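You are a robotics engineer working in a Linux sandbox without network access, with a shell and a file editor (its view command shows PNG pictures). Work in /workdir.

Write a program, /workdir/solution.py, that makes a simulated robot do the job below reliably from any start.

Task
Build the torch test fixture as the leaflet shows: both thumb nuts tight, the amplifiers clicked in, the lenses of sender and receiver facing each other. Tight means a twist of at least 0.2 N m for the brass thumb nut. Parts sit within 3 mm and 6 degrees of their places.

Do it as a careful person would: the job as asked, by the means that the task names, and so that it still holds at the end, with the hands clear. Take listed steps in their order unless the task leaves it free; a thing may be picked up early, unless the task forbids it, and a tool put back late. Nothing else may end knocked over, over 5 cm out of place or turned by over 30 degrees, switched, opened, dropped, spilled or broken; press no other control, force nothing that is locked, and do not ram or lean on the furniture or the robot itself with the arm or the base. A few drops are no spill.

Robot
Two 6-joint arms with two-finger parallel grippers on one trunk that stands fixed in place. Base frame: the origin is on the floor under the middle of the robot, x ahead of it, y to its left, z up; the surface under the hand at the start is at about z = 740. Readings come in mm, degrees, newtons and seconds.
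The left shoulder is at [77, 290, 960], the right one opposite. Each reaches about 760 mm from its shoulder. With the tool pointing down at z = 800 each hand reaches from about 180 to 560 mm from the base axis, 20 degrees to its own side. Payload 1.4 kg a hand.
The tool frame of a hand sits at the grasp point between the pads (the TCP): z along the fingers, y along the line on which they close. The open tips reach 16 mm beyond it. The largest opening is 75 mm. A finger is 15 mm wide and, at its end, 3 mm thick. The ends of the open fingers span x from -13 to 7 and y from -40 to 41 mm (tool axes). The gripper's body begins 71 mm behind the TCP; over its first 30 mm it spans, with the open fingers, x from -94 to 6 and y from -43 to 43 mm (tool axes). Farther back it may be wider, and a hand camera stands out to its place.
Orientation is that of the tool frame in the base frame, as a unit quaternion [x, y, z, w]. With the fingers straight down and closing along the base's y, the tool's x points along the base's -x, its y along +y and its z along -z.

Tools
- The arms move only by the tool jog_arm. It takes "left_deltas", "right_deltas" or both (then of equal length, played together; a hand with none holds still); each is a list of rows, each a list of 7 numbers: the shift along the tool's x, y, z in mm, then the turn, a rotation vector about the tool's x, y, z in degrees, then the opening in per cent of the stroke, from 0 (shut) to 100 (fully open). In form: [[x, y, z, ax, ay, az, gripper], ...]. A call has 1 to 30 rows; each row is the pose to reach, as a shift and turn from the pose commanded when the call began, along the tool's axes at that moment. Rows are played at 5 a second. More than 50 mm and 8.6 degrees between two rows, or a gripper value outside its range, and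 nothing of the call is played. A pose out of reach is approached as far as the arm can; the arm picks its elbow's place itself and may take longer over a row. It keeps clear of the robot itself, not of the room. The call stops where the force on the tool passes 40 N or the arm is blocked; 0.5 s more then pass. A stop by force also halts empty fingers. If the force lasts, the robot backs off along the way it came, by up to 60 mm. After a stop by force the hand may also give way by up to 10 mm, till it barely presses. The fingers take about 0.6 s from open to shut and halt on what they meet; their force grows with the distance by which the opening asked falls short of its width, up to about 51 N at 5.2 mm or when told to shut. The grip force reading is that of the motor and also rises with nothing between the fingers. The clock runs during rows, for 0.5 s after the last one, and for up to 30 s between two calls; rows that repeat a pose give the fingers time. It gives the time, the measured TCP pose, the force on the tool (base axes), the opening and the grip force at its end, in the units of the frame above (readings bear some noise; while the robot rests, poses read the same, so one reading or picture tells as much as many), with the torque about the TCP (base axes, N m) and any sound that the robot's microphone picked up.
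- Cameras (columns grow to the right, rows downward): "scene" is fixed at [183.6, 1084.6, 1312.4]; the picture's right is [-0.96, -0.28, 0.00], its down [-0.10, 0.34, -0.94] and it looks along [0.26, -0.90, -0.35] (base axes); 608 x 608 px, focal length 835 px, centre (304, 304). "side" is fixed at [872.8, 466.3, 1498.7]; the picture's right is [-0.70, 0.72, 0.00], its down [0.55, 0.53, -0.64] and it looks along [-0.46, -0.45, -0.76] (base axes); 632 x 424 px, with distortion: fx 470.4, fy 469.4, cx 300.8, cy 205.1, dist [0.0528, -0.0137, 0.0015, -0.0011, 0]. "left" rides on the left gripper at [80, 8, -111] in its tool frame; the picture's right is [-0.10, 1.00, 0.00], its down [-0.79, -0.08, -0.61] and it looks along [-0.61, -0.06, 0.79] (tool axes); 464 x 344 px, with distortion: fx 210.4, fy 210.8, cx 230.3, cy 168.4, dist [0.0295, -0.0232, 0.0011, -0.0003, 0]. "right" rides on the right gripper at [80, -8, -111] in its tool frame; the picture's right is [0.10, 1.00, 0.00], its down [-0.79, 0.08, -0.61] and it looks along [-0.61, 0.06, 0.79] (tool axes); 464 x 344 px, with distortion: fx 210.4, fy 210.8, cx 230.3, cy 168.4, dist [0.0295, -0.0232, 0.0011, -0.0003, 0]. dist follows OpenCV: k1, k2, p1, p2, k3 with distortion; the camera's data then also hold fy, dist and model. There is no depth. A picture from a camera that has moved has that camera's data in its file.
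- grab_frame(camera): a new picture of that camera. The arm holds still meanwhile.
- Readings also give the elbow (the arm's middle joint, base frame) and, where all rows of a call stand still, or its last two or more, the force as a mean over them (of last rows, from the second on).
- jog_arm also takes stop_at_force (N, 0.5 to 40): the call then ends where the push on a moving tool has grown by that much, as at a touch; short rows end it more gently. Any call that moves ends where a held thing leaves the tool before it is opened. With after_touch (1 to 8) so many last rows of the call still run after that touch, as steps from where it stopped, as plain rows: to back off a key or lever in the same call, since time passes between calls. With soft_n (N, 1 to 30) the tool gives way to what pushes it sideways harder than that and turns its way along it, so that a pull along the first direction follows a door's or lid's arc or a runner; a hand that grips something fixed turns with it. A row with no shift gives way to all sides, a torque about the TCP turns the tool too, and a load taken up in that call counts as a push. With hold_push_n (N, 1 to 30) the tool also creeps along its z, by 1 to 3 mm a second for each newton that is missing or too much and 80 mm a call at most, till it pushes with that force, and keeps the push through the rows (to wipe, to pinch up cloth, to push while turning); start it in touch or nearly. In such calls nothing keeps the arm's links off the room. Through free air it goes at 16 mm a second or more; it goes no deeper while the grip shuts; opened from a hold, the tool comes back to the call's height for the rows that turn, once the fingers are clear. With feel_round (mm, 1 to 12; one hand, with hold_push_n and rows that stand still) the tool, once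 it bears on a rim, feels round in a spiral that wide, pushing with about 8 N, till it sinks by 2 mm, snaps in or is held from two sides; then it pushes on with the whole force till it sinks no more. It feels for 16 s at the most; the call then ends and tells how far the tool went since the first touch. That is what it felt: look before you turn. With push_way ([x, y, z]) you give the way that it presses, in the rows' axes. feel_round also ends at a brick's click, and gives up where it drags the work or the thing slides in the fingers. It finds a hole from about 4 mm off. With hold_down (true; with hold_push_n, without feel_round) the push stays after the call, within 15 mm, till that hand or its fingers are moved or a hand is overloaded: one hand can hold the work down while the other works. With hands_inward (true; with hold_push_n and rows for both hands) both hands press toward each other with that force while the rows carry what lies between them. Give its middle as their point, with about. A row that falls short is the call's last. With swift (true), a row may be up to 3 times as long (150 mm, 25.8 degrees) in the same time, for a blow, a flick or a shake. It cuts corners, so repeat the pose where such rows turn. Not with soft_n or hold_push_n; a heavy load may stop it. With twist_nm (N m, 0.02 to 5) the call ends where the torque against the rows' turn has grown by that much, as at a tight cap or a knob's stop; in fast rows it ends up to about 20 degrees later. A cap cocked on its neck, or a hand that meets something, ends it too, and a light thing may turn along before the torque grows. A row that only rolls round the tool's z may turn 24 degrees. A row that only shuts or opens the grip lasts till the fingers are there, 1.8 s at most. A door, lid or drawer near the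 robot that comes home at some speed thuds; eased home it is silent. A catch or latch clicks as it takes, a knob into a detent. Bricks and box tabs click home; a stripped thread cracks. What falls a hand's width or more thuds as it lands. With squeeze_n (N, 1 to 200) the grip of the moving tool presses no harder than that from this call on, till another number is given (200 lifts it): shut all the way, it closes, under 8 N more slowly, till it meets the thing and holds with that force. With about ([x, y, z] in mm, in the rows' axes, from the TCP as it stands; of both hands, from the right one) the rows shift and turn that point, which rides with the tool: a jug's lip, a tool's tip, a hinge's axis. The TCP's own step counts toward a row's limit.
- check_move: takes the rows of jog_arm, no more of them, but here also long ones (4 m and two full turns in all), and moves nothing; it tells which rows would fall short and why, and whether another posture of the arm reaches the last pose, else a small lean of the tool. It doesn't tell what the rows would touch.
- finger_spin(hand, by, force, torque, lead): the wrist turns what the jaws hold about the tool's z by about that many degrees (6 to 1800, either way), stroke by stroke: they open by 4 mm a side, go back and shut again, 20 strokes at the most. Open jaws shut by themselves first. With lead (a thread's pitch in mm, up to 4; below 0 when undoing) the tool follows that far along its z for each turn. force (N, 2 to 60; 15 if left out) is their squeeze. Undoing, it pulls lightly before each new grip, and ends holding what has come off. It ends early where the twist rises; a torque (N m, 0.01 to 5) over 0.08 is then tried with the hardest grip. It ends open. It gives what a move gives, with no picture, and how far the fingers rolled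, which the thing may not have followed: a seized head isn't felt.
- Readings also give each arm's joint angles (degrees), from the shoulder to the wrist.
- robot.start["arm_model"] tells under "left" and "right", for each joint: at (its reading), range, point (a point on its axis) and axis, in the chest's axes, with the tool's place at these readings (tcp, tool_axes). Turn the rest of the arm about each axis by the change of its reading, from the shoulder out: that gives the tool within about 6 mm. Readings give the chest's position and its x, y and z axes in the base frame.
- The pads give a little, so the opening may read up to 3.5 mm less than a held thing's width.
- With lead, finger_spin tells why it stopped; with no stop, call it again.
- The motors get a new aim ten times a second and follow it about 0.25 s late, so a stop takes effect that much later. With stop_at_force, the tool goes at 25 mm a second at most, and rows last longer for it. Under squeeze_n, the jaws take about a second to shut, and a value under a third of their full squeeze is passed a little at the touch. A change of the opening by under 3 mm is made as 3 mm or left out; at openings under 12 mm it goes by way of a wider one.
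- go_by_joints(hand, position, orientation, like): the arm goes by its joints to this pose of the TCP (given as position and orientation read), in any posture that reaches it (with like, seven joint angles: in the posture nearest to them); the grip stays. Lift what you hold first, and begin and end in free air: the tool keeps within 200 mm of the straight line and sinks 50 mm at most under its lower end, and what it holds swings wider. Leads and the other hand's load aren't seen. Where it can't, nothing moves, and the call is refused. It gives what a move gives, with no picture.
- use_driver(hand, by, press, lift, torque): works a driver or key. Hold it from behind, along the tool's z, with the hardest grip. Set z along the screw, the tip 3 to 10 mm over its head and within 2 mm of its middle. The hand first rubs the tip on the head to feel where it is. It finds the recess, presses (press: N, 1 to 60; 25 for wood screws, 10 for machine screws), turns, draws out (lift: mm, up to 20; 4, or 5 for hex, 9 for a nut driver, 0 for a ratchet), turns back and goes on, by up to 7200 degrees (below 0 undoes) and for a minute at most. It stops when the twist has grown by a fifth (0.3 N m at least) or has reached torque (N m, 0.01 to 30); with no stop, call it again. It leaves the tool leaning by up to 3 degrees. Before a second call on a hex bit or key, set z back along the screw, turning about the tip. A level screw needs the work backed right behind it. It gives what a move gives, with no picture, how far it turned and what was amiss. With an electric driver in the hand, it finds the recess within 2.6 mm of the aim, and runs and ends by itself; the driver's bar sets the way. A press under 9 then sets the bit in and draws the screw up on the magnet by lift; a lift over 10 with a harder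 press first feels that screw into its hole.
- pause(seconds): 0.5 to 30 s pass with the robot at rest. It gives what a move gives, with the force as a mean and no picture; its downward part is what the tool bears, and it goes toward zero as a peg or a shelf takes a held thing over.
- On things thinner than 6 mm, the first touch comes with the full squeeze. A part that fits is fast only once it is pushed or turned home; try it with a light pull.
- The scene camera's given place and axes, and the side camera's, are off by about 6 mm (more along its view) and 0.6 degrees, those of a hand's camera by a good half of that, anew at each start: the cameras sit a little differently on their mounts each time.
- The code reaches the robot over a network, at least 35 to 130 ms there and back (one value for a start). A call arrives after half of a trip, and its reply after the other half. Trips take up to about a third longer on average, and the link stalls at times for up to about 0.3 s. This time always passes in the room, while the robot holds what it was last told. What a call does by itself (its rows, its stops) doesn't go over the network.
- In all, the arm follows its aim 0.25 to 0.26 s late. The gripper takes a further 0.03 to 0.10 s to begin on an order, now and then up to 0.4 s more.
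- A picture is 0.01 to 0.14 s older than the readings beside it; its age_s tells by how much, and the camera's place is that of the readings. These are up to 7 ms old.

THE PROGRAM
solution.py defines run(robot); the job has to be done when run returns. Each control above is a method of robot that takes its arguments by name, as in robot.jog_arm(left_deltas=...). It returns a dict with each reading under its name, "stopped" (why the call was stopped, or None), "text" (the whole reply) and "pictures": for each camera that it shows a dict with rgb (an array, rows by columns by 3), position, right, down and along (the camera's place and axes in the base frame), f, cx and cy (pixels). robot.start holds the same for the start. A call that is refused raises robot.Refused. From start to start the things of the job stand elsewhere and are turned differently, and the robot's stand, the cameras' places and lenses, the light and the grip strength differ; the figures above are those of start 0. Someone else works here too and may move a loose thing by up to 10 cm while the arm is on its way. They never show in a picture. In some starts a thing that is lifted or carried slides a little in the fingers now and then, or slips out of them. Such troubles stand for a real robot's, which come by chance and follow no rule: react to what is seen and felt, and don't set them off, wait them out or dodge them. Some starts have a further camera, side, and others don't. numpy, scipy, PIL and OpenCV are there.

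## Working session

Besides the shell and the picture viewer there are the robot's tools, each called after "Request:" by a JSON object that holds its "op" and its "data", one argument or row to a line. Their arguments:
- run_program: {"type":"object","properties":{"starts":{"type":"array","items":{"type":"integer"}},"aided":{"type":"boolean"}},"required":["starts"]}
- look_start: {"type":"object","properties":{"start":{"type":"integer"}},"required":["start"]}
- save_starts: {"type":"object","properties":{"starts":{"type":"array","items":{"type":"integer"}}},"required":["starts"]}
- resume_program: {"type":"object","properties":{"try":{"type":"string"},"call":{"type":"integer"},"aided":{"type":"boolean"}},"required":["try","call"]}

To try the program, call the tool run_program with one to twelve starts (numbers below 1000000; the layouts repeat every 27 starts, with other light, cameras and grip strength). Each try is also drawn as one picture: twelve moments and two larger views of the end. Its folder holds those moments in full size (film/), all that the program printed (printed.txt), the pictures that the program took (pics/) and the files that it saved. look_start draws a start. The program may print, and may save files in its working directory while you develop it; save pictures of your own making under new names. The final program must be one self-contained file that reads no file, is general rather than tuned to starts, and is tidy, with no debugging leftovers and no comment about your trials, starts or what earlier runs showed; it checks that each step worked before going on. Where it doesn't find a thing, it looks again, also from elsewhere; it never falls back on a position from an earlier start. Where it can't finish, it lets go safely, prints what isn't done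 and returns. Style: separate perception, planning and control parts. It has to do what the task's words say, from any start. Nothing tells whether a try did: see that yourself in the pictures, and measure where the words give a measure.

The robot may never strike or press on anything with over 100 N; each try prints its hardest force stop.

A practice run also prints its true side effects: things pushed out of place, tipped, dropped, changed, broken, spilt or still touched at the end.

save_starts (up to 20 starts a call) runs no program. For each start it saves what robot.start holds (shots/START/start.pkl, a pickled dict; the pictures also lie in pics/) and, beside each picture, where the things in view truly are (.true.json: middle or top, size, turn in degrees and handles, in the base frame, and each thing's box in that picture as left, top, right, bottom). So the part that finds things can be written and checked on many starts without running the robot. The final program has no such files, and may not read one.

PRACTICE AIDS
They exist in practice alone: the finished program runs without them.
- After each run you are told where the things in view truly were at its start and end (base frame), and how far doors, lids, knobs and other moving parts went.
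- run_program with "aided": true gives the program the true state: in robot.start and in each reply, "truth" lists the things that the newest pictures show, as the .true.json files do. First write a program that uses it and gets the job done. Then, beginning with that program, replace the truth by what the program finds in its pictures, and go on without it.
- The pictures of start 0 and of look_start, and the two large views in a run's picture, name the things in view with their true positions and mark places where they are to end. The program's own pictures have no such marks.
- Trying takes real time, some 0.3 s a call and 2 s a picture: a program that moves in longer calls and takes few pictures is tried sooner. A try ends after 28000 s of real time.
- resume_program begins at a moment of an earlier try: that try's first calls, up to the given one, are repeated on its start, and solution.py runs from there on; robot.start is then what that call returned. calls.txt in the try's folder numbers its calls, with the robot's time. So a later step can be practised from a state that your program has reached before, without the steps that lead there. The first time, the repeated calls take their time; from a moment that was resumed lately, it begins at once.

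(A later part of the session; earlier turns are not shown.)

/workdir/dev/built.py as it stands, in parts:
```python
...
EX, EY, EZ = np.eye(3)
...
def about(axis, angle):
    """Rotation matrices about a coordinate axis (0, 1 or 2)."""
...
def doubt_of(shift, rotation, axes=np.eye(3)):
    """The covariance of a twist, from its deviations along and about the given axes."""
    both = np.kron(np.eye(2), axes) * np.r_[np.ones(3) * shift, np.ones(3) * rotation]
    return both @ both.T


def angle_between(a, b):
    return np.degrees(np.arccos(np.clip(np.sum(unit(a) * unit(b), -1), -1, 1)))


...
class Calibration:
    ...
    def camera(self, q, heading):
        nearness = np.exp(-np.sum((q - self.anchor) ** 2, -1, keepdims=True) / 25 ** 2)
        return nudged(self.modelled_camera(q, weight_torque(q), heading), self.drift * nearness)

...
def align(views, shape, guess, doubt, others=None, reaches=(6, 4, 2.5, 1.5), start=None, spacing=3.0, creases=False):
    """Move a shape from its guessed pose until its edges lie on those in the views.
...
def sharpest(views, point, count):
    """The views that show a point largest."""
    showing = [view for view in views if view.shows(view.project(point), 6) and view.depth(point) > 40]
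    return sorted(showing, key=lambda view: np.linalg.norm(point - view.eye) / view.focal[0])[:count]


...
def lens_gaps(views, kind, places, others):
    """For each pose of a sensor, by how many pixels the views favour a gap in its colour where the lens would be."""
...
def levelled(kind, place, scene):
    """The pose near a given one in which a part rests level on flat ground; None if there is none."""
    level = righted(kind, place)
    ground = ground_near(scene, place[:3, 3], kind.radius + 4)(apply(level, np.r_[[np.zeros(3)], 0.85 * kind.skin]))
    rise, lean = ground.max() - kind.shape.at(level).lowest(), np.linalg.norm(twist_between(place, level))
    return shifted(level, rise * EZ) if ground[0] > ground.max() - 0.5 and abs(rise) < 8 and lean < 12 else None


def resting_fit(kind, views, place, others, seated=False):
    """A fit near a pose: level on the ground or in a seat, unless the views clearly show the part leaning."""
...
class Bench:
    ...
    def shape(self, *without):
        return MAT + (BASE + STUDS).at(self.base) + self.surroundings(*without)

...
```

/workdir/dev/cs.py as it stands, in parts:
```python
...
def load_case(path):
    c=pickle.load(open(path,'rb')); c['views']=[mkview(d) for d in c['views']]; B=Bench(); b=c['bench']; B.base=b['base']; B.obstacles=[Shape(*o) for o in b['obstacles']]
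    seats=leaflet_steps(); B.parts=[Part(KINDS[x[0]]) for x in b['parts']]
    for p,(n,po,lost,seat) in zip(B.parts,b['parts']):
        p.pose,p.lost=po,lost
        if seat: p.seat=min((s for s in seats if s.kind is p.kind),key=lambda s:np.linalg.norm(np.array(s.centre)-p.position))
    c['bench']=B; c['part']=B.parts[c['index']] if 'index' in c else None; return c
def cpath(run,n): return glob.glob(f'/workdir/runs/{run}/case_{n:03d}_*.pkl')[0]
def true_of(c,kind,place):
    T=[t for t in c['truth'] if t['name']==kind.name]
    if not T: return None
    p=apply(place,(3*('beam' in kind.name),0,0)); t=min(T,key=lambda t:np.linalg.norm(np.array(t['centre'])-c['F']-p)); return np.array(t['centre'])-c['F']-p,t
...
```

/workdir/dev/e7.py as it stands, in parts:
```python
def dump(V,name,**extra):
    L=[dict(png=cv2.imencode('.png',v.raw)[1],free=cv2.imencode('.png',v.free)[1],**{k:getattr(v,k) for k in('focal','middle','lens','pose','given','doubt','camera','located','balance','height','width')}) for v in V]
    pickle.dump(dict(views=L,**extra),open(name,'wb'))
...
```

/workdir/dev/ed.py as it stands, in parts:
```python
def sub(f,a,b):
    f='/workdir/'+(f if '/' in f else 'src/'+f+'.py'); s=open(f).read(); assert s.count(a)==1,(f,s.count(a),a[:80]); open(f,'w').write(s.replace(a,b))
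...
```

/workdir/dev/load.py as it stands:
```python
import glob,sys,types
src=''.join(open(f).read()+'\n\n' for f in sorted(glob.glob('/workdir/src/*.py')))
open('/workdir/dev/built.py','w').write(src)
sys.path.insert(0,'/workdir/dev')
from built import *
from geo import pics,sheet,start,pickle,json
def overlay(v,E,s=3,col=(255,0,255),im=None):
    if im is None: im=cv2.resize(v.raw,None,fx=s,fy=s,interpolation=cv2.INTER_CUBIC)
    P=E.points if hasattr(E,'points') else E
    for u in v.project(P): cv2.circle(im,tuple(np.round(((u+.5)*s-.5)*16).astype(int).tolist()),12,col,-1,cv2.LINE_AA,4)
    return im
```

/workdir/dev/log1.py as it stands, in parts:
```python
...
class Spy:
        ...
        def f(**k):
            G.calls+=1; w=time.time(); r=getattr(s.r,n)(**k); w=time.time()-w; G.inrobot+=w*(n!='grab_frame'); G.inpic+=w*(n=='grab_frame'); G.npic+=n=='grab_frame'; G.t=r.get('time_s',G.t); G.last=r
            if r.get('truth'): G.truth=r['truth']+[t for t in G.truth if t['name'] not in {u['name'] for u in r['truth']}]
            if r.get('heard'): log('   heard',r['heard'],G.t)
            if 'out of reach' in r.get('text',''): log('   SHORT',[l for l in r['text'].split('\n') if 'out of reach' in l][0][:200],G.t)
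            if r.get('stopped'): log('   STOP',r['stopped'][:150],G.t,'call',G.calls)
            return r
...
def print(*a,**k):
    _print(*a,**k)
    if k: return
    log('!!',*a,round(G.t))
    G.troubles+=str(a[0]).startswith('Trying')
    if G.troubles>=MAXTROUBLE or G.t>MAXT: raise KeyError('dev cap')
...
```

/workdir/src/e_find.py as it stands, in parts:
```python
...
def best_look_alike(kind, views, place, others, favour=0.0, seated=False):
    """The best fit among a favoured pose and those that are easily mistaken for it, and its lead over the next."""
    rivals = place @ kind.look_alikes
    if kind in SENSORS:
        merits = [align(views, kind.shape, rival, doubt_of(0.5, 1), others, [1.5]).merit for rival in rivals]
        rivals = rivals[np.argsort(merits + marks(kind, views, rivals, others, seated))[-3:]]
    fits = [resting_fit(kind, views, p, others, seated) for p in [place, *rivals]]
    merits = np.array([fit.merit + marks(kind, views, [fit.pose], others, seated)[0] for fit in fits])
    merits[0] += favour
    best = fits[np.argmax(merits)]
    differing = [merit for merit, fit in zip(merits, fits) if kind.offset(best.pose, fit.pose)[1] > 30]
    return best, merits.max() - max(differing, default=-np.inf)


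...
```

```bash
cd /workdir/dev; export OMP_NUM_THREADS=1; ls ../runs/0{25,26,27,28,30,31}*/case_*_sight_{sen,rec,bea}*.pkl 2>/dev/null | wc -l; ls ../runs/031_start189/ | head -20; cat log1.py | head -70
```

```text
251
calls.txt
case_001_survey.pkl
case_002_sight_gaug.pkl
case_003_sight_post.pkl
case_004_sight_buff.pkl
case_005_held_buff.pkl
case_006_held_buff.pkl
case_007_sight_buff.pkl
case_008_sight_buff.pkl
case_009_held_buff.pkl
case_010_held_buff.pkl
case_011_sight_buff.pkl
case_012_sight_buff.pkl
case_013_held_buff.pkl
case_014_held_buff.pkl
case_015_sight_buff.pkl
case_016_sight_buff.pkl
case_017_held_buff.pkl
case_018_held_buff.pkl
case_019_sight_buff.pkl
import pickle,time,traceback
np.set_printoptions(precision=1,suppress=True,linewidth=250)
LOG=open('log.txt','w',buffering=1)
MAXTROUBLE,MAXT,SEATS,SKIP_AFTER,CASES=8,3000,None,None,True
class G: w0=time.time(); inrobot=0; inpic=0; npic=0; troubles=0; t=0; calls=0; truth=[]; F=None; job=None; pics=0; keep=[]
def fmt(a):
    if isinstance(a,(float,np.floating)): return f'{a:.2f}'.rstrip('0').rstrip('.')
    if isinstance(a,np.ndarray): return '['+' '.join(f'{x:.1f}' if abs(x)<99 else f'{x:.0f}' for x in a.ravel())+']'
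    if isinstance(a,(list,tuple)): return '('+' '.join(map(fmt,a))+')'
    return str(a)
def log(*a): print(*map(fmt,a),file=LOG)
def clocks(): return f'| wall {time.time()-G.w0:.0f} cpu {time.process_time():.0f} rob {G.inrobot:.0f} pic {G.inpic:.0f}/{G.npic}'
def nm(k): return k.name.split()[-1][:4]
def tr(kind,place):
    T=[t for t in G.truth if t['name']==kind.name]
    if not T or G.F is None or place is None: return ''
    c=apply(place,(3*('beam' in kind.name),0,0)); t=min(T,key=lambda t:np.linalg.norm(np.array(t['centre'])-G.F-c))
    return 'TRUE'+fmt(np.array(t['centre'])-G.F-c)+f" t{t['tilt']}/{angle_between(place[:3,2],EZ):.0f} y{t['yaw']:.0f}"
class Spy:
    def __init__(s,r):
        s.r=r; s.start=r.start; s.Refused=r.Refused; G.truth=r.start.get('truth') or []
        pl=[t for t in G.truth if t['name']=='nest plate']
        if pl and G.F is None: G.F=np.array([pl[0]['centre'][0]+150,pl[0]['centre'][1],0])
    def __getattr__(s,n):
        def f(**k):
            G.calls+=1; w=time.time(); r=getattr(s.r,n)(**k); w=time.time()-w; G.inrobot+=w*(n!='grab_frame'); G.inpic+=w*(n=='grab_frame'); G.npic+=n=='grab_frame'; G.t=r.get('time_s',G.t); G.last=r
            if r.get('truth'): G.truth=r['truth']+[t for t in G.truth if t['name'] not in {u['name'] for u in r['truth']}]
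            if r.get('heard'): log('   heard',r['heard'],G.t)
            if 'out of reach' in r.get('text',''): log('   SHORT',[l for l in r['text'].split('\n') if 'out of reach' in l][0][:200],G.t)
            if r.get('stopped'): log('   STOP',r['stopped'][:150],G.t,'call',G.calls)
            return r
        return f
def wrap(cls,name,after=None,before=None):
    holder=cls if isinstance(cls,dict) else cls.__dict__; raw=holder[name]; static=isinstance(raw,staticmethod); f=raw.__func__ if static else raw
    def g(*a,**k):
        pre=before(*a,**k) if before else None
        r=f(*a,**k)
        if after:
            try: after(r,pre,*a,**k)
            except Exception: log('LOGERR',name,traceback.format_exc()[-300:])
        return r
    if isinstance(cls,dict): cls[name]=g
    else: setattr(cls,name,staticmethod(g) if static else g)
def vdump(v): return dict(png=cv2.imencode('.png',v.raw)[1],free=cv2.imencode('.png',v.free)[1],**{k:getattr(v,k) for k in('focal','middle','lens','pose','given','doubt','camera','located','balance','height','width','posture')})
def bdump(B): return dict(base=B.base,obstacles=[[getattr(o,f) for f in Shape.FIELDS] for o in B.obstacles],parts=[(p.kind.name,p.pose,p.lost,bool(p.seat)) for p in B.parts])
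def case(tag,views,**extra):
    G.pics+=1
    if CASES or tag=='survey': pickle.dump(dict(views=[vdump(v) for v in views],bench=bdump(G.job.bench),truth=G.truth,F=G.F,t=G.t,arms=[dict(q=a.q,cal=dict(a.calibration.__dict__,records=[]),opening=a.opening) for a in G.job.arms],**extra),open(f'case_{G.pics:03d}_{tag}.pkl','wb'))
    return G.pics
def stock(r,pre,W):
    for a in W.arms: log(a.hand,'mount',(a.calibration.camera_in_tool-a.calibration.first_mount)[:3,3],'off',a.calibration.values[:6])
    for p in W.bench.parts: log(' ',nm(p.kind),'LOST' if p.lost else (p.position,p.belief,min(p.lead,99),tr(p.kind,p.pose)))
    log('SET UP',G.t,list(W.eyes.fixed),clocks())
wrap(Workplace,'set_up',stock)
wrap(Eyes,'calibrate',lambda r,pre,E,arm,V:log('calibrate',arm.hand,r,''.join(str(int(v.located)) for v in V),G.t))
wrap(globals(),'find_leaflet',lambda r,pre,V:log('leaflet',r.centre[0],'case',case('survey',V)))
wrap(Workplace,'find',lambda r,pre,W,p,*a:log(' FIND',nm(p.kind),r,p.position if r else '',G.t),lambda W,p,*a:log(' find..',nm(p.kind)))
def sighted(r,pre,E,p,V):
    n=case('sight_'+nm(p.kind),V,index=E.bench.parts.index(p),result=r and r.fit.pose)
    if r is None: return log('  sight none')
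    s,a=p.kind.offset(p.pose,r.fit.pose); log(f'  sight#{n}',nm(p.kind),''.join(v.camera[0].upper() if v.located else v.camera[0] for v in V),'b',r.belief,'sh',r.fit.share,'lead',round(min(r.lead,99)),'moved',s,round(a),tr(p.kind,r.fit.pose))
wrap(Eyes,'sight',sighted)
def held(r,pre,E,arm,V):
    n=case('held_'+nm(arm.held.kind),V,index=E.bench.parts.index(arm.held),in_hand=arm.in_hand,mount=arm.calibration.camera_in_tool,result=r)
    log(f'  held#{n}',int(V[0].located),'unseen' if r is None else twist_between(arm.in_hand,r),tr(arm.held.kind,arm.tool@(arm.in_hand if r is None else r)))
wrap(Eyes,'sight_held',held)
wrap(Bench,'move_base',lambda r,pre,B,b:log('  BASE',twist_between(pose(),b)))
wrap(Job,'work_on',None,lambda J,s:log('==',nm(s.kind),np.array(s.centre[:2]),'t',round(G.t),'call',G.calls,clocks()))
wrap(Job,'move_aside',None,lambda J,p:log(' ASIDE',nm(p.kind),p.position))
wrap(Job,'inspect',None,lambda J:log('== inspect t',round(G.t)))
```

```bash
cd /workdir/dev; export OMP_NUM_THREADS=1; cat > s10.py <<'E'
from cs import *
import sys,time
def work(f):
    c=load_case(f); p=c['part']; B=c['bench']; k=p.kind
    if c['result'] is None or not c['truth']: return None
    P=c['result']; d,t=true_of(c,k,P)
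    if np.linalg.norm(d)>8: return None
    V=sharpest(c['views'],P[:3,3],9); O=B.shape(p)
    if not V: return None
    P=resting_fit(k,V,P,O,bool(p.seat)).pose
    poses=np.r_[[P],P@k.look_alikes]; rows=[]
    g0=lens_gaps(V,k,poses,O)
    for Q,g in zip(poses,g0):
        m0=align(V,k.shape,Q,doubt_of(.5,1),O,[1.5]).merit
        fit=align(V,k.shape,Q,doubt_of(1,2),O,(2.5,1.5))
        d,t=true_of(c,k,Q); S=Q[:3,:3]@about(2,-90); dy=abs((np.degrees(np.arctan2(S[1,0],S[0,0]))-t['yaw']+180)%360-180) if abs(S[2,0])<.7 else 0
        rows.append((m0,fit.merit,g,lens_gaps(V,k,[fit.pose],O)[0],np.linalg.norm(d),abs(angle_between(Q[:3,2],EZ)-t['tilt']),dy))
    return f[14:],''.join(v.camera[0] for v in V),bool(p.seat),np.array(rows)
if __name__=='__main__':
    import multiprocessing as mp
    F=sorted(sum([glob.glob(f'/workdir/runs/0{r}*/case_*_sight_{k}*.pkl') for k in ('sen','rec') for r in (25,26,27,28,30,31)],[]))
    R=[r for r in mp.Pool(2).map(work,F,4) if r]; pickle.dump(R,open('s10.pkl','wb')); print(len(F),len(R))
E
time python3 s10.py; cat > s11.py <<'E'
import pickle,numpy as np
R=pickle.load(open('s10.pkl','rb'))
L=[]
for n,v,s,a in R:
    e=a[:,4]/3+a[:,5]/15+a[:,6]/25; i=np.argmin(e); o=np.sort(e)
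    if o[0]<2.2 and o[1]>o[0]+.6: L.append((n,v,s,a,i))
print(len(R),len(L))
for seated in (False,True):
  for m,g in ((0,2),(1,3),(1,2)):
    for w in (0,.05,.1,.2,.4,.8):
        ok=lead=wl=0;N=0
        for n,v,s,a,i in L:
            if s!=seated: continue
            x=a[:,m]+w*a[:,g]; j=np.argmax(x); o=np.sort(x); N+=1; ok+=j==i; lead+=(j==i and o[-1]-o[-2]>10); wl+=(j!=i and o[-1]-o[-2]>10)
        print(seated,m,g,w,N,'ok',ok,'clear',lead,'wrong clear',wl)
E
python3 s11.py
```

```text
251 221
221 192
False 0 2 0 117 ok 77 clear 5 wrong clear 0
False 0 2 0.05 117 ok 96 clear 17 wrong clear 0
False 0 2 0.1 117 ok 98 clear 35 wrong clear 0
False 0 2 0.2 117 ok 98 clear 48 wrong clear 0
False 0 2 0.4 117 ok 97 clear 50 wrong clear 0
False 0 2 0.8 117 ok 97 clear 50 wrong clear 0
False 1 3 0 117 ok 78 clear 5 wrong clear 0
False 1 3 0.05 117 ok 93 clear 17 wrong clear 0
False 1 3 0.1 117 ok 96 clear 36 wrong clear 0
False 1 3 0.2 117 ok 96 clear 49 wrong clear 0
False 1 3 0.4 117 ok 95 clear 50 wrong clear 0
False 1 3 0.8 117 ok 95 clear 50 wrong clear 0
False 1 2 0 117 ok 78 clear 5 wrong clear 0
False 1 2 0.05 117 ok 93 clear 18 wrong clear 0
False 1 2 0.1 117 ok 96 clear 38 wrong clear 0
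False 1 2 0.2 117 ok 96 clear 50 wrong clear 0
False 1 2 0.4 117 ok 95 clear 50 wrong clear 0
False 1 2 0.8 117 ok 94 clear 50 wrong clear 0
True 0 2 0 75 ok 71 clear 16 wrong clear 0
True 0 2 0.05 75 ok 72 clear 25 wrong clear 0
True 0 2 0.1 75 ok 72 clear 37 wrong clear 0
True 0 2 0.2 75 ok 72 clear 41 wrong clear 0
True 0 2 0.4 75 ok 72 clear 42 wrong clear 0
True 0 2 0.8 75 ok 71 clear 42 wrong clear 0
True 1 3 0 75 ok 69 clear 14 wrong clear 0
True 1 3 0.05 75 ok 70 clear 20 wrong clear 0
True 1 3 0.1 75 ok 70 clear 32 wrong clear 0
True 1 3 0.2 75 ok 69 clear 37 wrong clear 0
True 1 3 0.4 75 ok 68 clear 40 wrong clear 0
True 1 3 0.8 75 ok 67 clear 40 wrong clear 0
True 1 2 0 75 ok 69 clear 14 wrong clear 0
True 1 2 0.05 75 ok 70 clear 22 wrong clear 0
True 1 2 0.1 75 ok 70 clear 33 wrong clear 0
True 1 2 0.2 75 ok 69 clear 37 wrong clear 0
True 1 2 0.4 75 ok 69 clear 40 wrong clear 0
True 1 2 0.8 75 ok 67 clear 40 wrong clear 0
real	3m7.049s
user	5m45.536s
sys	0m15.684s
```

```bash
cd /workdir/dev; export OMP_NUM_THREADS=1; cat ed.py; python3 - <<'E'
from ed import *
sub('e_find.py','''    rivals = place @ kind.look_alikes
    if kind in SENSORS:''','''    rivals = place @ kind.look_alikes
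    rivals = rivals[np.abs(rivals[:, 2, 3] - place[2, 3]) < 4]
    if kind in SENSORS:''')
E
time python3 s9.py 031 nut nest hold | head -70
```

```text
def sub(f,a,b):
    f='/workdir/'+(f if '/' in f else 'src/'+f+'.py'); s=open(f).read(); assert s.count(a)==1,(f,s.count(a),a[:80]); open(f,'w').write(s.replace(a,b))
def between(f,a,z,b):
    """replace from the start of a up to (not including) z"""
    f='/workdir/'+(f if '/' in f else 'src/'+f+'.py'); s=open(f).read(); assert s.count(a)==1,(f,s.count(a),a[:80]); i=s.index(a); j=len(s) if z is None else s.index(z,i+1); open(f,'w').write(s[:i]+b+s[j:])
140 old bad 18 new bad 27 good but <fair 0 time 0.6149551595960344
189_024 nut lss old 0.6 0 new 0.8 0 b1.72 l7
189_029 nut lss old 0.5 0 new 0.5 0 b1.35 l3
189_030 nut rss old 0.6 0 new 0.5 0 b1.26 l9
189_033 nut rss old 0.5 0 new 6.0 180 b1.08 l1
189_034 nut rss old 2.2 0 new 2.2 0 b1.14 l0
189_035 nut rss old 1.5 0 new 1.5 0 b1.21 l6
189_057 nest rss old 0.7 0 new 12.8 179 b1.29 l2
189_060 nest rss old 1.3 0 new 1.3 0 b1.70 l9
189_061 hold lss old 0.2 0 new 0.8 0 b1.48 l9
189_064 hold lss old 1.2 0 new 1.2 0 b1.39 l3
190_011 nut lss old 1.3 5 new 1.7 5 b1.03 l0
190_014 nut lss old 1.2 0 new 1.2 0 b1.58 l4
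190_039 nut lss old 1.1 0 new 1.1 0 b1.59 l4
190_042 nut lss old 0.4 0 new 0.4 0 b1.44 l5
190_044 nut lss old 0.6 0 new 6.1 180 b1.38 l3
190_045 nut lss old 0.9 0 new 0.9 0 b1.24 l2
190_046 nut rss old 0.4 0 new 0.7 0 b1.43 l1
190_052 nut rss old 0.4 0 new 0.4 0 b1.27 l7
190_053 nut rss old 0.7 0 new 0.7 0 b1.30 l6
190_054 nut rss old 0.7 0 new 0.7 0 b1.34 l5
190_085 nest rss old 2.5 1 new 2.5 1 b1.34 l5
190_089 hold lss old 0.6 0 new 0.2 0 b1.63 l3
190_093 hold lss old 0.7 0 new 0.7 0 b1.28 l8
190_100 hold rss old 1.6 0 new 1.6 0 b1.94 l6
190_102 hold rss old 1.8 0 new 1.8 0 b1.88 l5
190_104 hold rss old 7.4 19 new 6.0 15 b0.88 l3
190_111 hold r old 1.8 0 new 1.4 180 b1.24 l0
190_139 nest rssrss old 2.0 0 new 2.0 0 b1.50 l4
191_029 nut lss old 2.0 3 new 0.9 0 b1.35 l9
191_032 nut lss old 0.6 0 new 0.6 0 b1.38 l7
191_033 nut lss old 0.8 0 new 0.9 0 b1.32 l6
191_038 nut lss old 0.7 0 new 0.7 0 b1.53 l6
191_039 nut rss old 1.8 0 new 1.6 0 b1.23 l6
191_043 nut lss old 0.9 0 new 0.8 0 b1.45 l10
191_046 nut lss old 0.4 0 new 0.4 0 b1.16 l7
191_047 nut rss old 0.9 0 new 0.9 0 b1.43 l3
191_048 nut rss old 0.4 0 new 0.4 0 b1.53 l7
191_062 nest rss old 1.8 2 new 13.0 178 b1.64 l5
191_065 nest rss old 1.2 0 new 1.2 0 b1.44 l3
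191_071 hold ll old 12.3 0 new 0.5 0 b1.26 l15
191_072 hold lss old 12.6 0 new 0.7 0 b1.41 l17
191_075 hold lss old 11.1 180 new 1.2 0 b1.45 l12
191_076 hold r old 11.2 180 new 0.7 0 b1.66 l16
191_077 hold rss old 11.7 180 new 0.7 0 b1.77 l23
191_081 hold r old 11.7 175 new 0.7 0 b1.41 l6
191_082 hold rr old 11.7 175 new 0.3 0 b1.60 l33
191_083 hold rrr old 12.5 175 new 0.0 0 b1.53 l35
191_085 hold lss old 0.2 0 new 0.5 0 b1.54 l5
191_092 hold lss old 1.5 0 new 1.5 0 b1.37 l4
191_122 nest rssrss old 1.4 0 new 1.4 0 b1.46 l3
192_022 nut lss old 0.4 0 new 6.7 178 b1.58 l3
192_026 nut lss old 0.4 0 new 0.4 0 b1.77 l8
192_027 nut lss old 0.9 0 new 0.9 0 b1.57 l6
192_028 nut lss old 0.8 0 new 6.7 178 b1.53 l1
192_031 nut lss old 1.4 4 new 1.4 4 b1.22 l5
192_032 nut rss old 1.6 0 new 7.0 180 b1.17 l1
192_061 nest rss old 1.6 0 new 1.6 1 b1.48 l8
192_065 hold lss old 0.4 0 new 0.5 0 b1.61 l9
192_093 nest rssrss old 1.2 0 new 1.2 0 b1.49 l2
193_032 nut lss old 0.8 0 new 0.9 0 b1.57 l4
193_035 nut lss old 0.5 0 new 0.5 0 b1.81 l7
193_036 nut lss old 1.0 0 new 1.0 0 b1.47 l9
193_037 nut lss old 0.6 0 new 0.6 0 b1.43 l7
193_038 nut lss old 0.4 0 new 0.3 0 b1.19 l6
193_041 nut lss old 0.7 0 new 0.7 0 b1.15 l5
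193_042 nut lss old 1.6 0 new 1.6 0 b1.36 l4
193_043 nut lss old 0.6 0 new 0.6 0 b1.39 l3
193_064 nest lss old 1.0 0 new 12.1 180 b1.54 l8
193_067 nest lss old 1.9 0 new 1.9 0 b1.42 l3Traceback (most recent call last):
  File "<stdin>", line 2, in <module>
  File "/workdir/dev/ed.py", line 2, in sub
    f='/workdir/'+(f if '/' in f else 'src/'+f+'.py'); s=open(f).read(); assert s.count(a)==1,(f,s.count(a),a[:80]); open(f,'w').write(s.replace(a,b))
                                                         ~~~~^^^
FileNotFoundError: [Errno 2] No such file or directory: '/workdir/src/e_find.py.py'

real	0m47.451s
user	1m24.447s
sys	0m6.410s
```

```bash
cd /workdir/dev; export OMP_NUM_THREADS=1; python3 - <<'E'
from ed import *
sub('e_find','''    rivals = place @ kind.look_alikes
    if kind in SENSORS:''','''    rivals = place @ kind.look_alikes
    rivals = rivals[np.abs(rivals[:, 2, 3] - place[2, 3]) < 4]
    if kind in SENSORS:''')
E
python3 s9.py 031 nut nest hold | head -50
```

```text
140 old bad 18 new bad 19 good but <fair 0 time 0.5833627445357187
189_030 nut rss old 0.6 0 new 0.5 0 b1.26 l9
189_033 nut rss old 0.5 0 new 0.5 0 b1.08 l8
189_034 nut rss old 2.2 0 new 2.2 0 b1.14 l8
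189_064 hold lss old 1.2 0 new 1.2 0 b1.39 l9
190_011 nut lss old 1.3 5 new 1.7 5 b1.03 l4
190_104 hold rss old 7.4 19 new 6.0 15 b0.88 l3
190_111 hold r old 1.8 0 new 1.4 180 b1.24 l0
191_029 nut lss old 2.0 3 new 0.9 0 b1.35 l9
191_032 nut lss old 0.6 0 new 0.6 0 b1.38 l7
191_033 nut lss old 0.8 0 new 0.9 0 b1.32 l6
191_039 nut rss old 1.8 0 new 1.6 0 b1.23 l6
191_043 nut lss old 0.9 0 new 0.8 0 b1.45 l10
191_046 nut lss old 0.4 0 new 0.4 0 b1.16 l8
191_071 hold ll old 12.3 0 new 0.5 0 b1.26 l15
191_072 hold lss old 12.6 0 new 0.7 0 b1.41 l17
191_075 hold lss old 11.1 180 new 11.1 180 b1.22 l14
191_076 hold r old 11.2 180 new 12.0 180 b0.97 l21
191_077 hold rss old 11.7 180 new 11.7 180 b1.20 l21
191_081 hold r old 11.7 175 new 11.9 180 b0.98 l22
191_082 hold rr old 11.7 175 new 12.6 180 b1.04 l39
191_083 hold rrr old 12.5 175 new 11.9 180 b1.08 l55
193_038 nut lss old 0.4 0 new 0.3 0 b1.19 l6
193_041 nut lss old 0.7 0 new 0.7 0 b1.15 l9
193_068 hold lss old 70.1 90 new 70.6 90 b-0.11 l5
193_069 hold l old 37.6 90 new 37.6 90 b0.18 l3
193_070 hold ll old 69.7 89 new 69.7 89 b-0.16 l11
193_071 hold lll old 69.7 90 new 69.7 90 b-0.20 l14
193_072 hold lss old 69.0 88 new 61.4 86 b0.17 l18
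193_073 hold l old 69.9 89 new 62.7 89 b-0.02 l5
193_074 hold ll old 34.2 90 new 34.2 90 b0.18 l7
193_075 hold lll old 69.0 89 new 69.0 89 b-0.20 l15
193_077 hold lss old 0.6 0 new 1.1 0 b1.37 l2
193_084 hold lss old 1.0 0 new 1.0 0 b1.02 l2
194_002 nut l old 0.5 0 new 0.5 0 b1.09 l3
194_024 nut lss old 1.5 4 new 1.6 170 b1.02 l0
194_028 nut lss old 0.8 0 new 0.8 0 b1.57 l6
194_030 nut lss old 0.9 0 new 1.6 180 b0.96 l3
194_033 nut lss old 4.5 0 new 5.0 0 b0.99 l1
194_034 nut lss old 1.0 0 new 1.0 0 b1.36 l9
194_039 nut lss old 0.9 0 new 0.9 0 b1.03 l5
194_041 nut rss old 0.4 0 new 0.4 0 b1.79 l4
213_029 nut lss old 1.1 0 new 1.1 0 b1.64 l2
213_030 nut lss old 1.2 0 new 1.2 0 b1.42 l8
213_032 nut l old 0.5 0 new 2.2 0 b1.40 l5
213_033 nut lss old 0.5 0 new 0.5 0 b1.16 l4
213_037 nut lss old 0.1 0 new 0.9 0 b1.25 l9
```

```bash
cd /workdir/dev; export OMP_NUM_THREADS=1; python3 - <<'E'
from ed import *
sub('e_find','''    rivals = rivals[np.abs(rivals[:, 2, 3] - place[2, 3]) < 4]
''','''    if seated or levelled(kind, place, others) is not None:
        rivals = rivals[np.abs(rivals[:, 2, 3] - place[2, 3]) < 4]
''')
E
python3 s9.py 031 nut nest hold | awk 'NR==1 || $8>3.2 || $9>12' | head -30; python3 s9.py 028 nut nest hold gaug post buff| awk 'NR==1 || $8>3.2 || $9>12 || $5>3.2 || $6>12' | head -40
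```

```text
140 old bad 18 new bad 14 good but <fair 0 time 0.5676153779029847
190_104 hold rss old 7.4 19 new 6.0 15 b0.88 l3
190_111 hold r old 1.8 0 new 1.4 180 b1.24 l0
191_075 hold lss old 11.1 180 new 11.1 180 b1.22 l14
193_068 hold lss old 70.1 90 new 70.6 90 b-0.11 l5
193_069 hold l old 37.6 90 new 37.6 90 b0.18 l3
193_070 hold ll old 69.7 89 new 69.7 89 b-0.16 l11
193_071 hold lll old 69.7 90 new 74.4 89 b-0.19 l14
193_072 hold lss old 69.0 88 new 61.4 86 b0.17 l18
193_073 hold l old 69.9 89 new 67.9 88 b0.20 l10
193_074 hold ll old 34.2 90 new 34.2 90 b0.18 l7
193_075 hold lll old 69.0 89 new 69.0 89 b-0.20 l15
194_024 nut lss old 1.5 4 new 1.6 170 b1.02 l0
194_030 nut lss old 0.9 0 new 1.6 180 b0.96 l3
194_033 nut lss old 4.5 0 new 5.0 0 b0.99 l1
245 old bad 26 new bad 26 good but <fair 5 time 0.5359319764740613
170_002 buff rss old 63.1 0 new 63.0 0 b-0.35 l99
170_003 buff r old 63.1 0 new 63.0 0 b-0.35 l99
170_004 buff rr old 63.1 0 new 63.0 0 b-0.35 l99
170_005 buff rrr old 63.1 0 new 63.0 0 b-0.35 l99
175_090 post rss old 4.2 0 new 4.2 0 b0.97 l99
179_002 gaug r old 183.0 90 new 188.3 90 b0.42 l99
179_003 gaug rr old 182.6 90 new 188.2 90 b0.28 l99
179_004 gaug rrr old 183.3 90 new 186.9 90 b0.28 l99
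179_005 gaug r old 182.7 90 new 188.4 90 b0.44 l99
179_006 gaug rr old 182.8 90 new 188.4 90 b0.26 l99
179_007 gaug rrr old 183.0 90 new 188.4 90 b0.38 l99
179_089 nest rss old 77.6 0 new 78.0 0 b-0.35 l2
179_090 nest r old 77.6 0 new 78.0 180 b-0.35 l0
179_091 nest rr old 78.0 2 new 78.0 0 b-0.35 l0
179_092 nest rrl old 78.0 2 new 77.9 180 b-0.35 l1
181_005 post r old 7.1 5 new 7.3 5 b0.89 l99
181_006 post rr old 4.7 5 new 4.8 5 b0.96 l99
181_007 post rrr old 4.8 5 new 4.9 5 b0.93 l99
181_008 buff rss old 48.5 0 new 48.2 0 b-0.35 l99
181_009 buff r old 48.5 0 new 48.2 0 b-0.35 l99
181_010 buff rr old 48.5 0 new 48.2 0 b-0.35 l99
181_011 buff rrr old 48.5 0 new 48.2 0 b-0.35 l99
181_067 nest rss old 1.8 3 new 12.7 140 b1.77 l0
181_078 hold r old 1.4 0 new 1.1 180 b1.73 l3
181_089 post rss old 4.6 4 new 5.4 5 b0.76 l99
185_061 hold lss old 10.0 0 new 5.0 0 b0.79 l2
185_062 hold l old 28.7 85 new 1.6 0 b1.39 l33
185_064 hold lss old 4.8 0 new 0.6 0 b1.90 l18
```

```bash
cd /workdir/dev; export OMP_NUM_THREADS=1; python3 - <<'E'
from cs import *
c=load_case(cpath('031_start191',75)); p=c['part']; B=c['bench']
print(p.pose, p.seat, true_of(c,p.kind,p.pose)); O=B.shape(p)
f=resting_fit(p.kind,c['views'],p.pose,O); print(f.pose,f.merit,levelled(p.kind,f.pose,O))
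E
grep -n -B12 -A6 'sight#75' ../runs/031_start191/log.txt | cut -c1-170
```

```text
[[ -0.5  -0.9  -0.   16.1]
 [  0.9  -0.5  -0.   68.6]
 [ -0.    0.    1.  814. ]
 [  0.    0.    0.    1. ]] Seat(kind=<built.Kind object at 0x7f8bfcabd7f0>, centre=(16, 68, 814), travel=12, host=Seat(kind=<built.Kind object at 0x7f8bfcac9e50>, centre=(16, 40, 786), travel=23, host=None, yaw=0.0, steepest=60.0, stray=7.0), yaw=0.0, steepest=60.0, stray=7.0) (array([-5.1,  1.4, 12. ]), {'name': 'barrel holder', 'centre': [471.0, -20.0, 826.0], 'size': [42.0, 42.0, 72.0], 'yaw': 16.0, 'tilt': 180, 'foot_top_z': [790.0, 862.0]})
[[ -0.5  -0.9   0.   11.6]
 [  0.9  -0.5  -0.   70.5]
 [  0.    0.    1.  815. ]
 [  0.    0.    0.    1. ]] 43.352889619372476 None
268-  sight#71 hold LL b 1.13 sh 0.49 lead 37 moved [4.8 10.5 0.0] 179 TRUE[-9.3 -8.1 -0.0] t90/90 y-51
269-== hold [16.0 68.0] t 1569 call 791 | wall 1888 cpu 263 rob 1290 pic 131/205
270-  sight#72 hold Lss b 1.26 sh 0.52 lead 76 moved [0.3 0.1 0.0] 0 TRUE[-9.5 -8.2 -0.0] t90/90 y-51
271- pick left [-144 167 769] cost 2.63 tilt 40 w 42  
272-  at grasp [0.9 -1.1 -0.6] [0.1 -0.1 -0.3] n 3
273-  held#73 1 [-0.5 0.2 -0.2 -0.1 -0.5 0.2] TRUE[-9.6 -7.3 -0.8] t90/90 y-51
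274-  holding 40.6 None
275-  held#74 1 [-0.1 0.1 -0.3 0.1 -0.1 -0.1] TRUE[-0.7 -1.1 10.6] t179/1 y17
276- carried True to [16.1 68.6 814] tilt 51 over 13.45
277-  peck 0 trim [-1.9 1.4 -0.0] 3 down 789.37 end [5.0 -5.4 11.9 -1.2 -1.7 -0.6] sag [0.3 0.0 0.0] c 817
278-  peck 1 trim [-0.5 0.5 -0.1] 3 down 789.58 end [4.6 -3.7 11.3 -1.0 -2.2 -0.4] sag [0.1 0.1 0.0] c 825
279-  sink 1 [5.6 -3.1 11.9 -1.0 -2.4 -0.4] of 12 n 1
280:  sight#75 hold Lss b 1.21 sh 0.52 lead 44 moved [-4.7 2.4 0.9] 0 TRUE[-0.4 -1.0 11.1] t180/0 y16
281-  sight#76 hold R b 0.99 sh 0.45 lead 32 moved [-4.4 1.7 0.9] 0 TRUE[-0.7 -0.3 11.1] t180/0 y16
282-!! Trying again: the barrel holder does not sit in its place 1656
283- recover 1656.5
284-== hold [16.0 68.0] t 1659 call 838 | wall 1972 cpu 268 rob 1362 pic 137/216
285-  sight#77 hold Rss b 1.2 sh 0.51 lead 65 moved [-0.0 -0.2 -0.6] 0 TRUE[-0.7 -0.1 11.7] t180/0 y16
286- pick right [11.7 70.1 814] cost 1.85 tilt 20 w 42  
```

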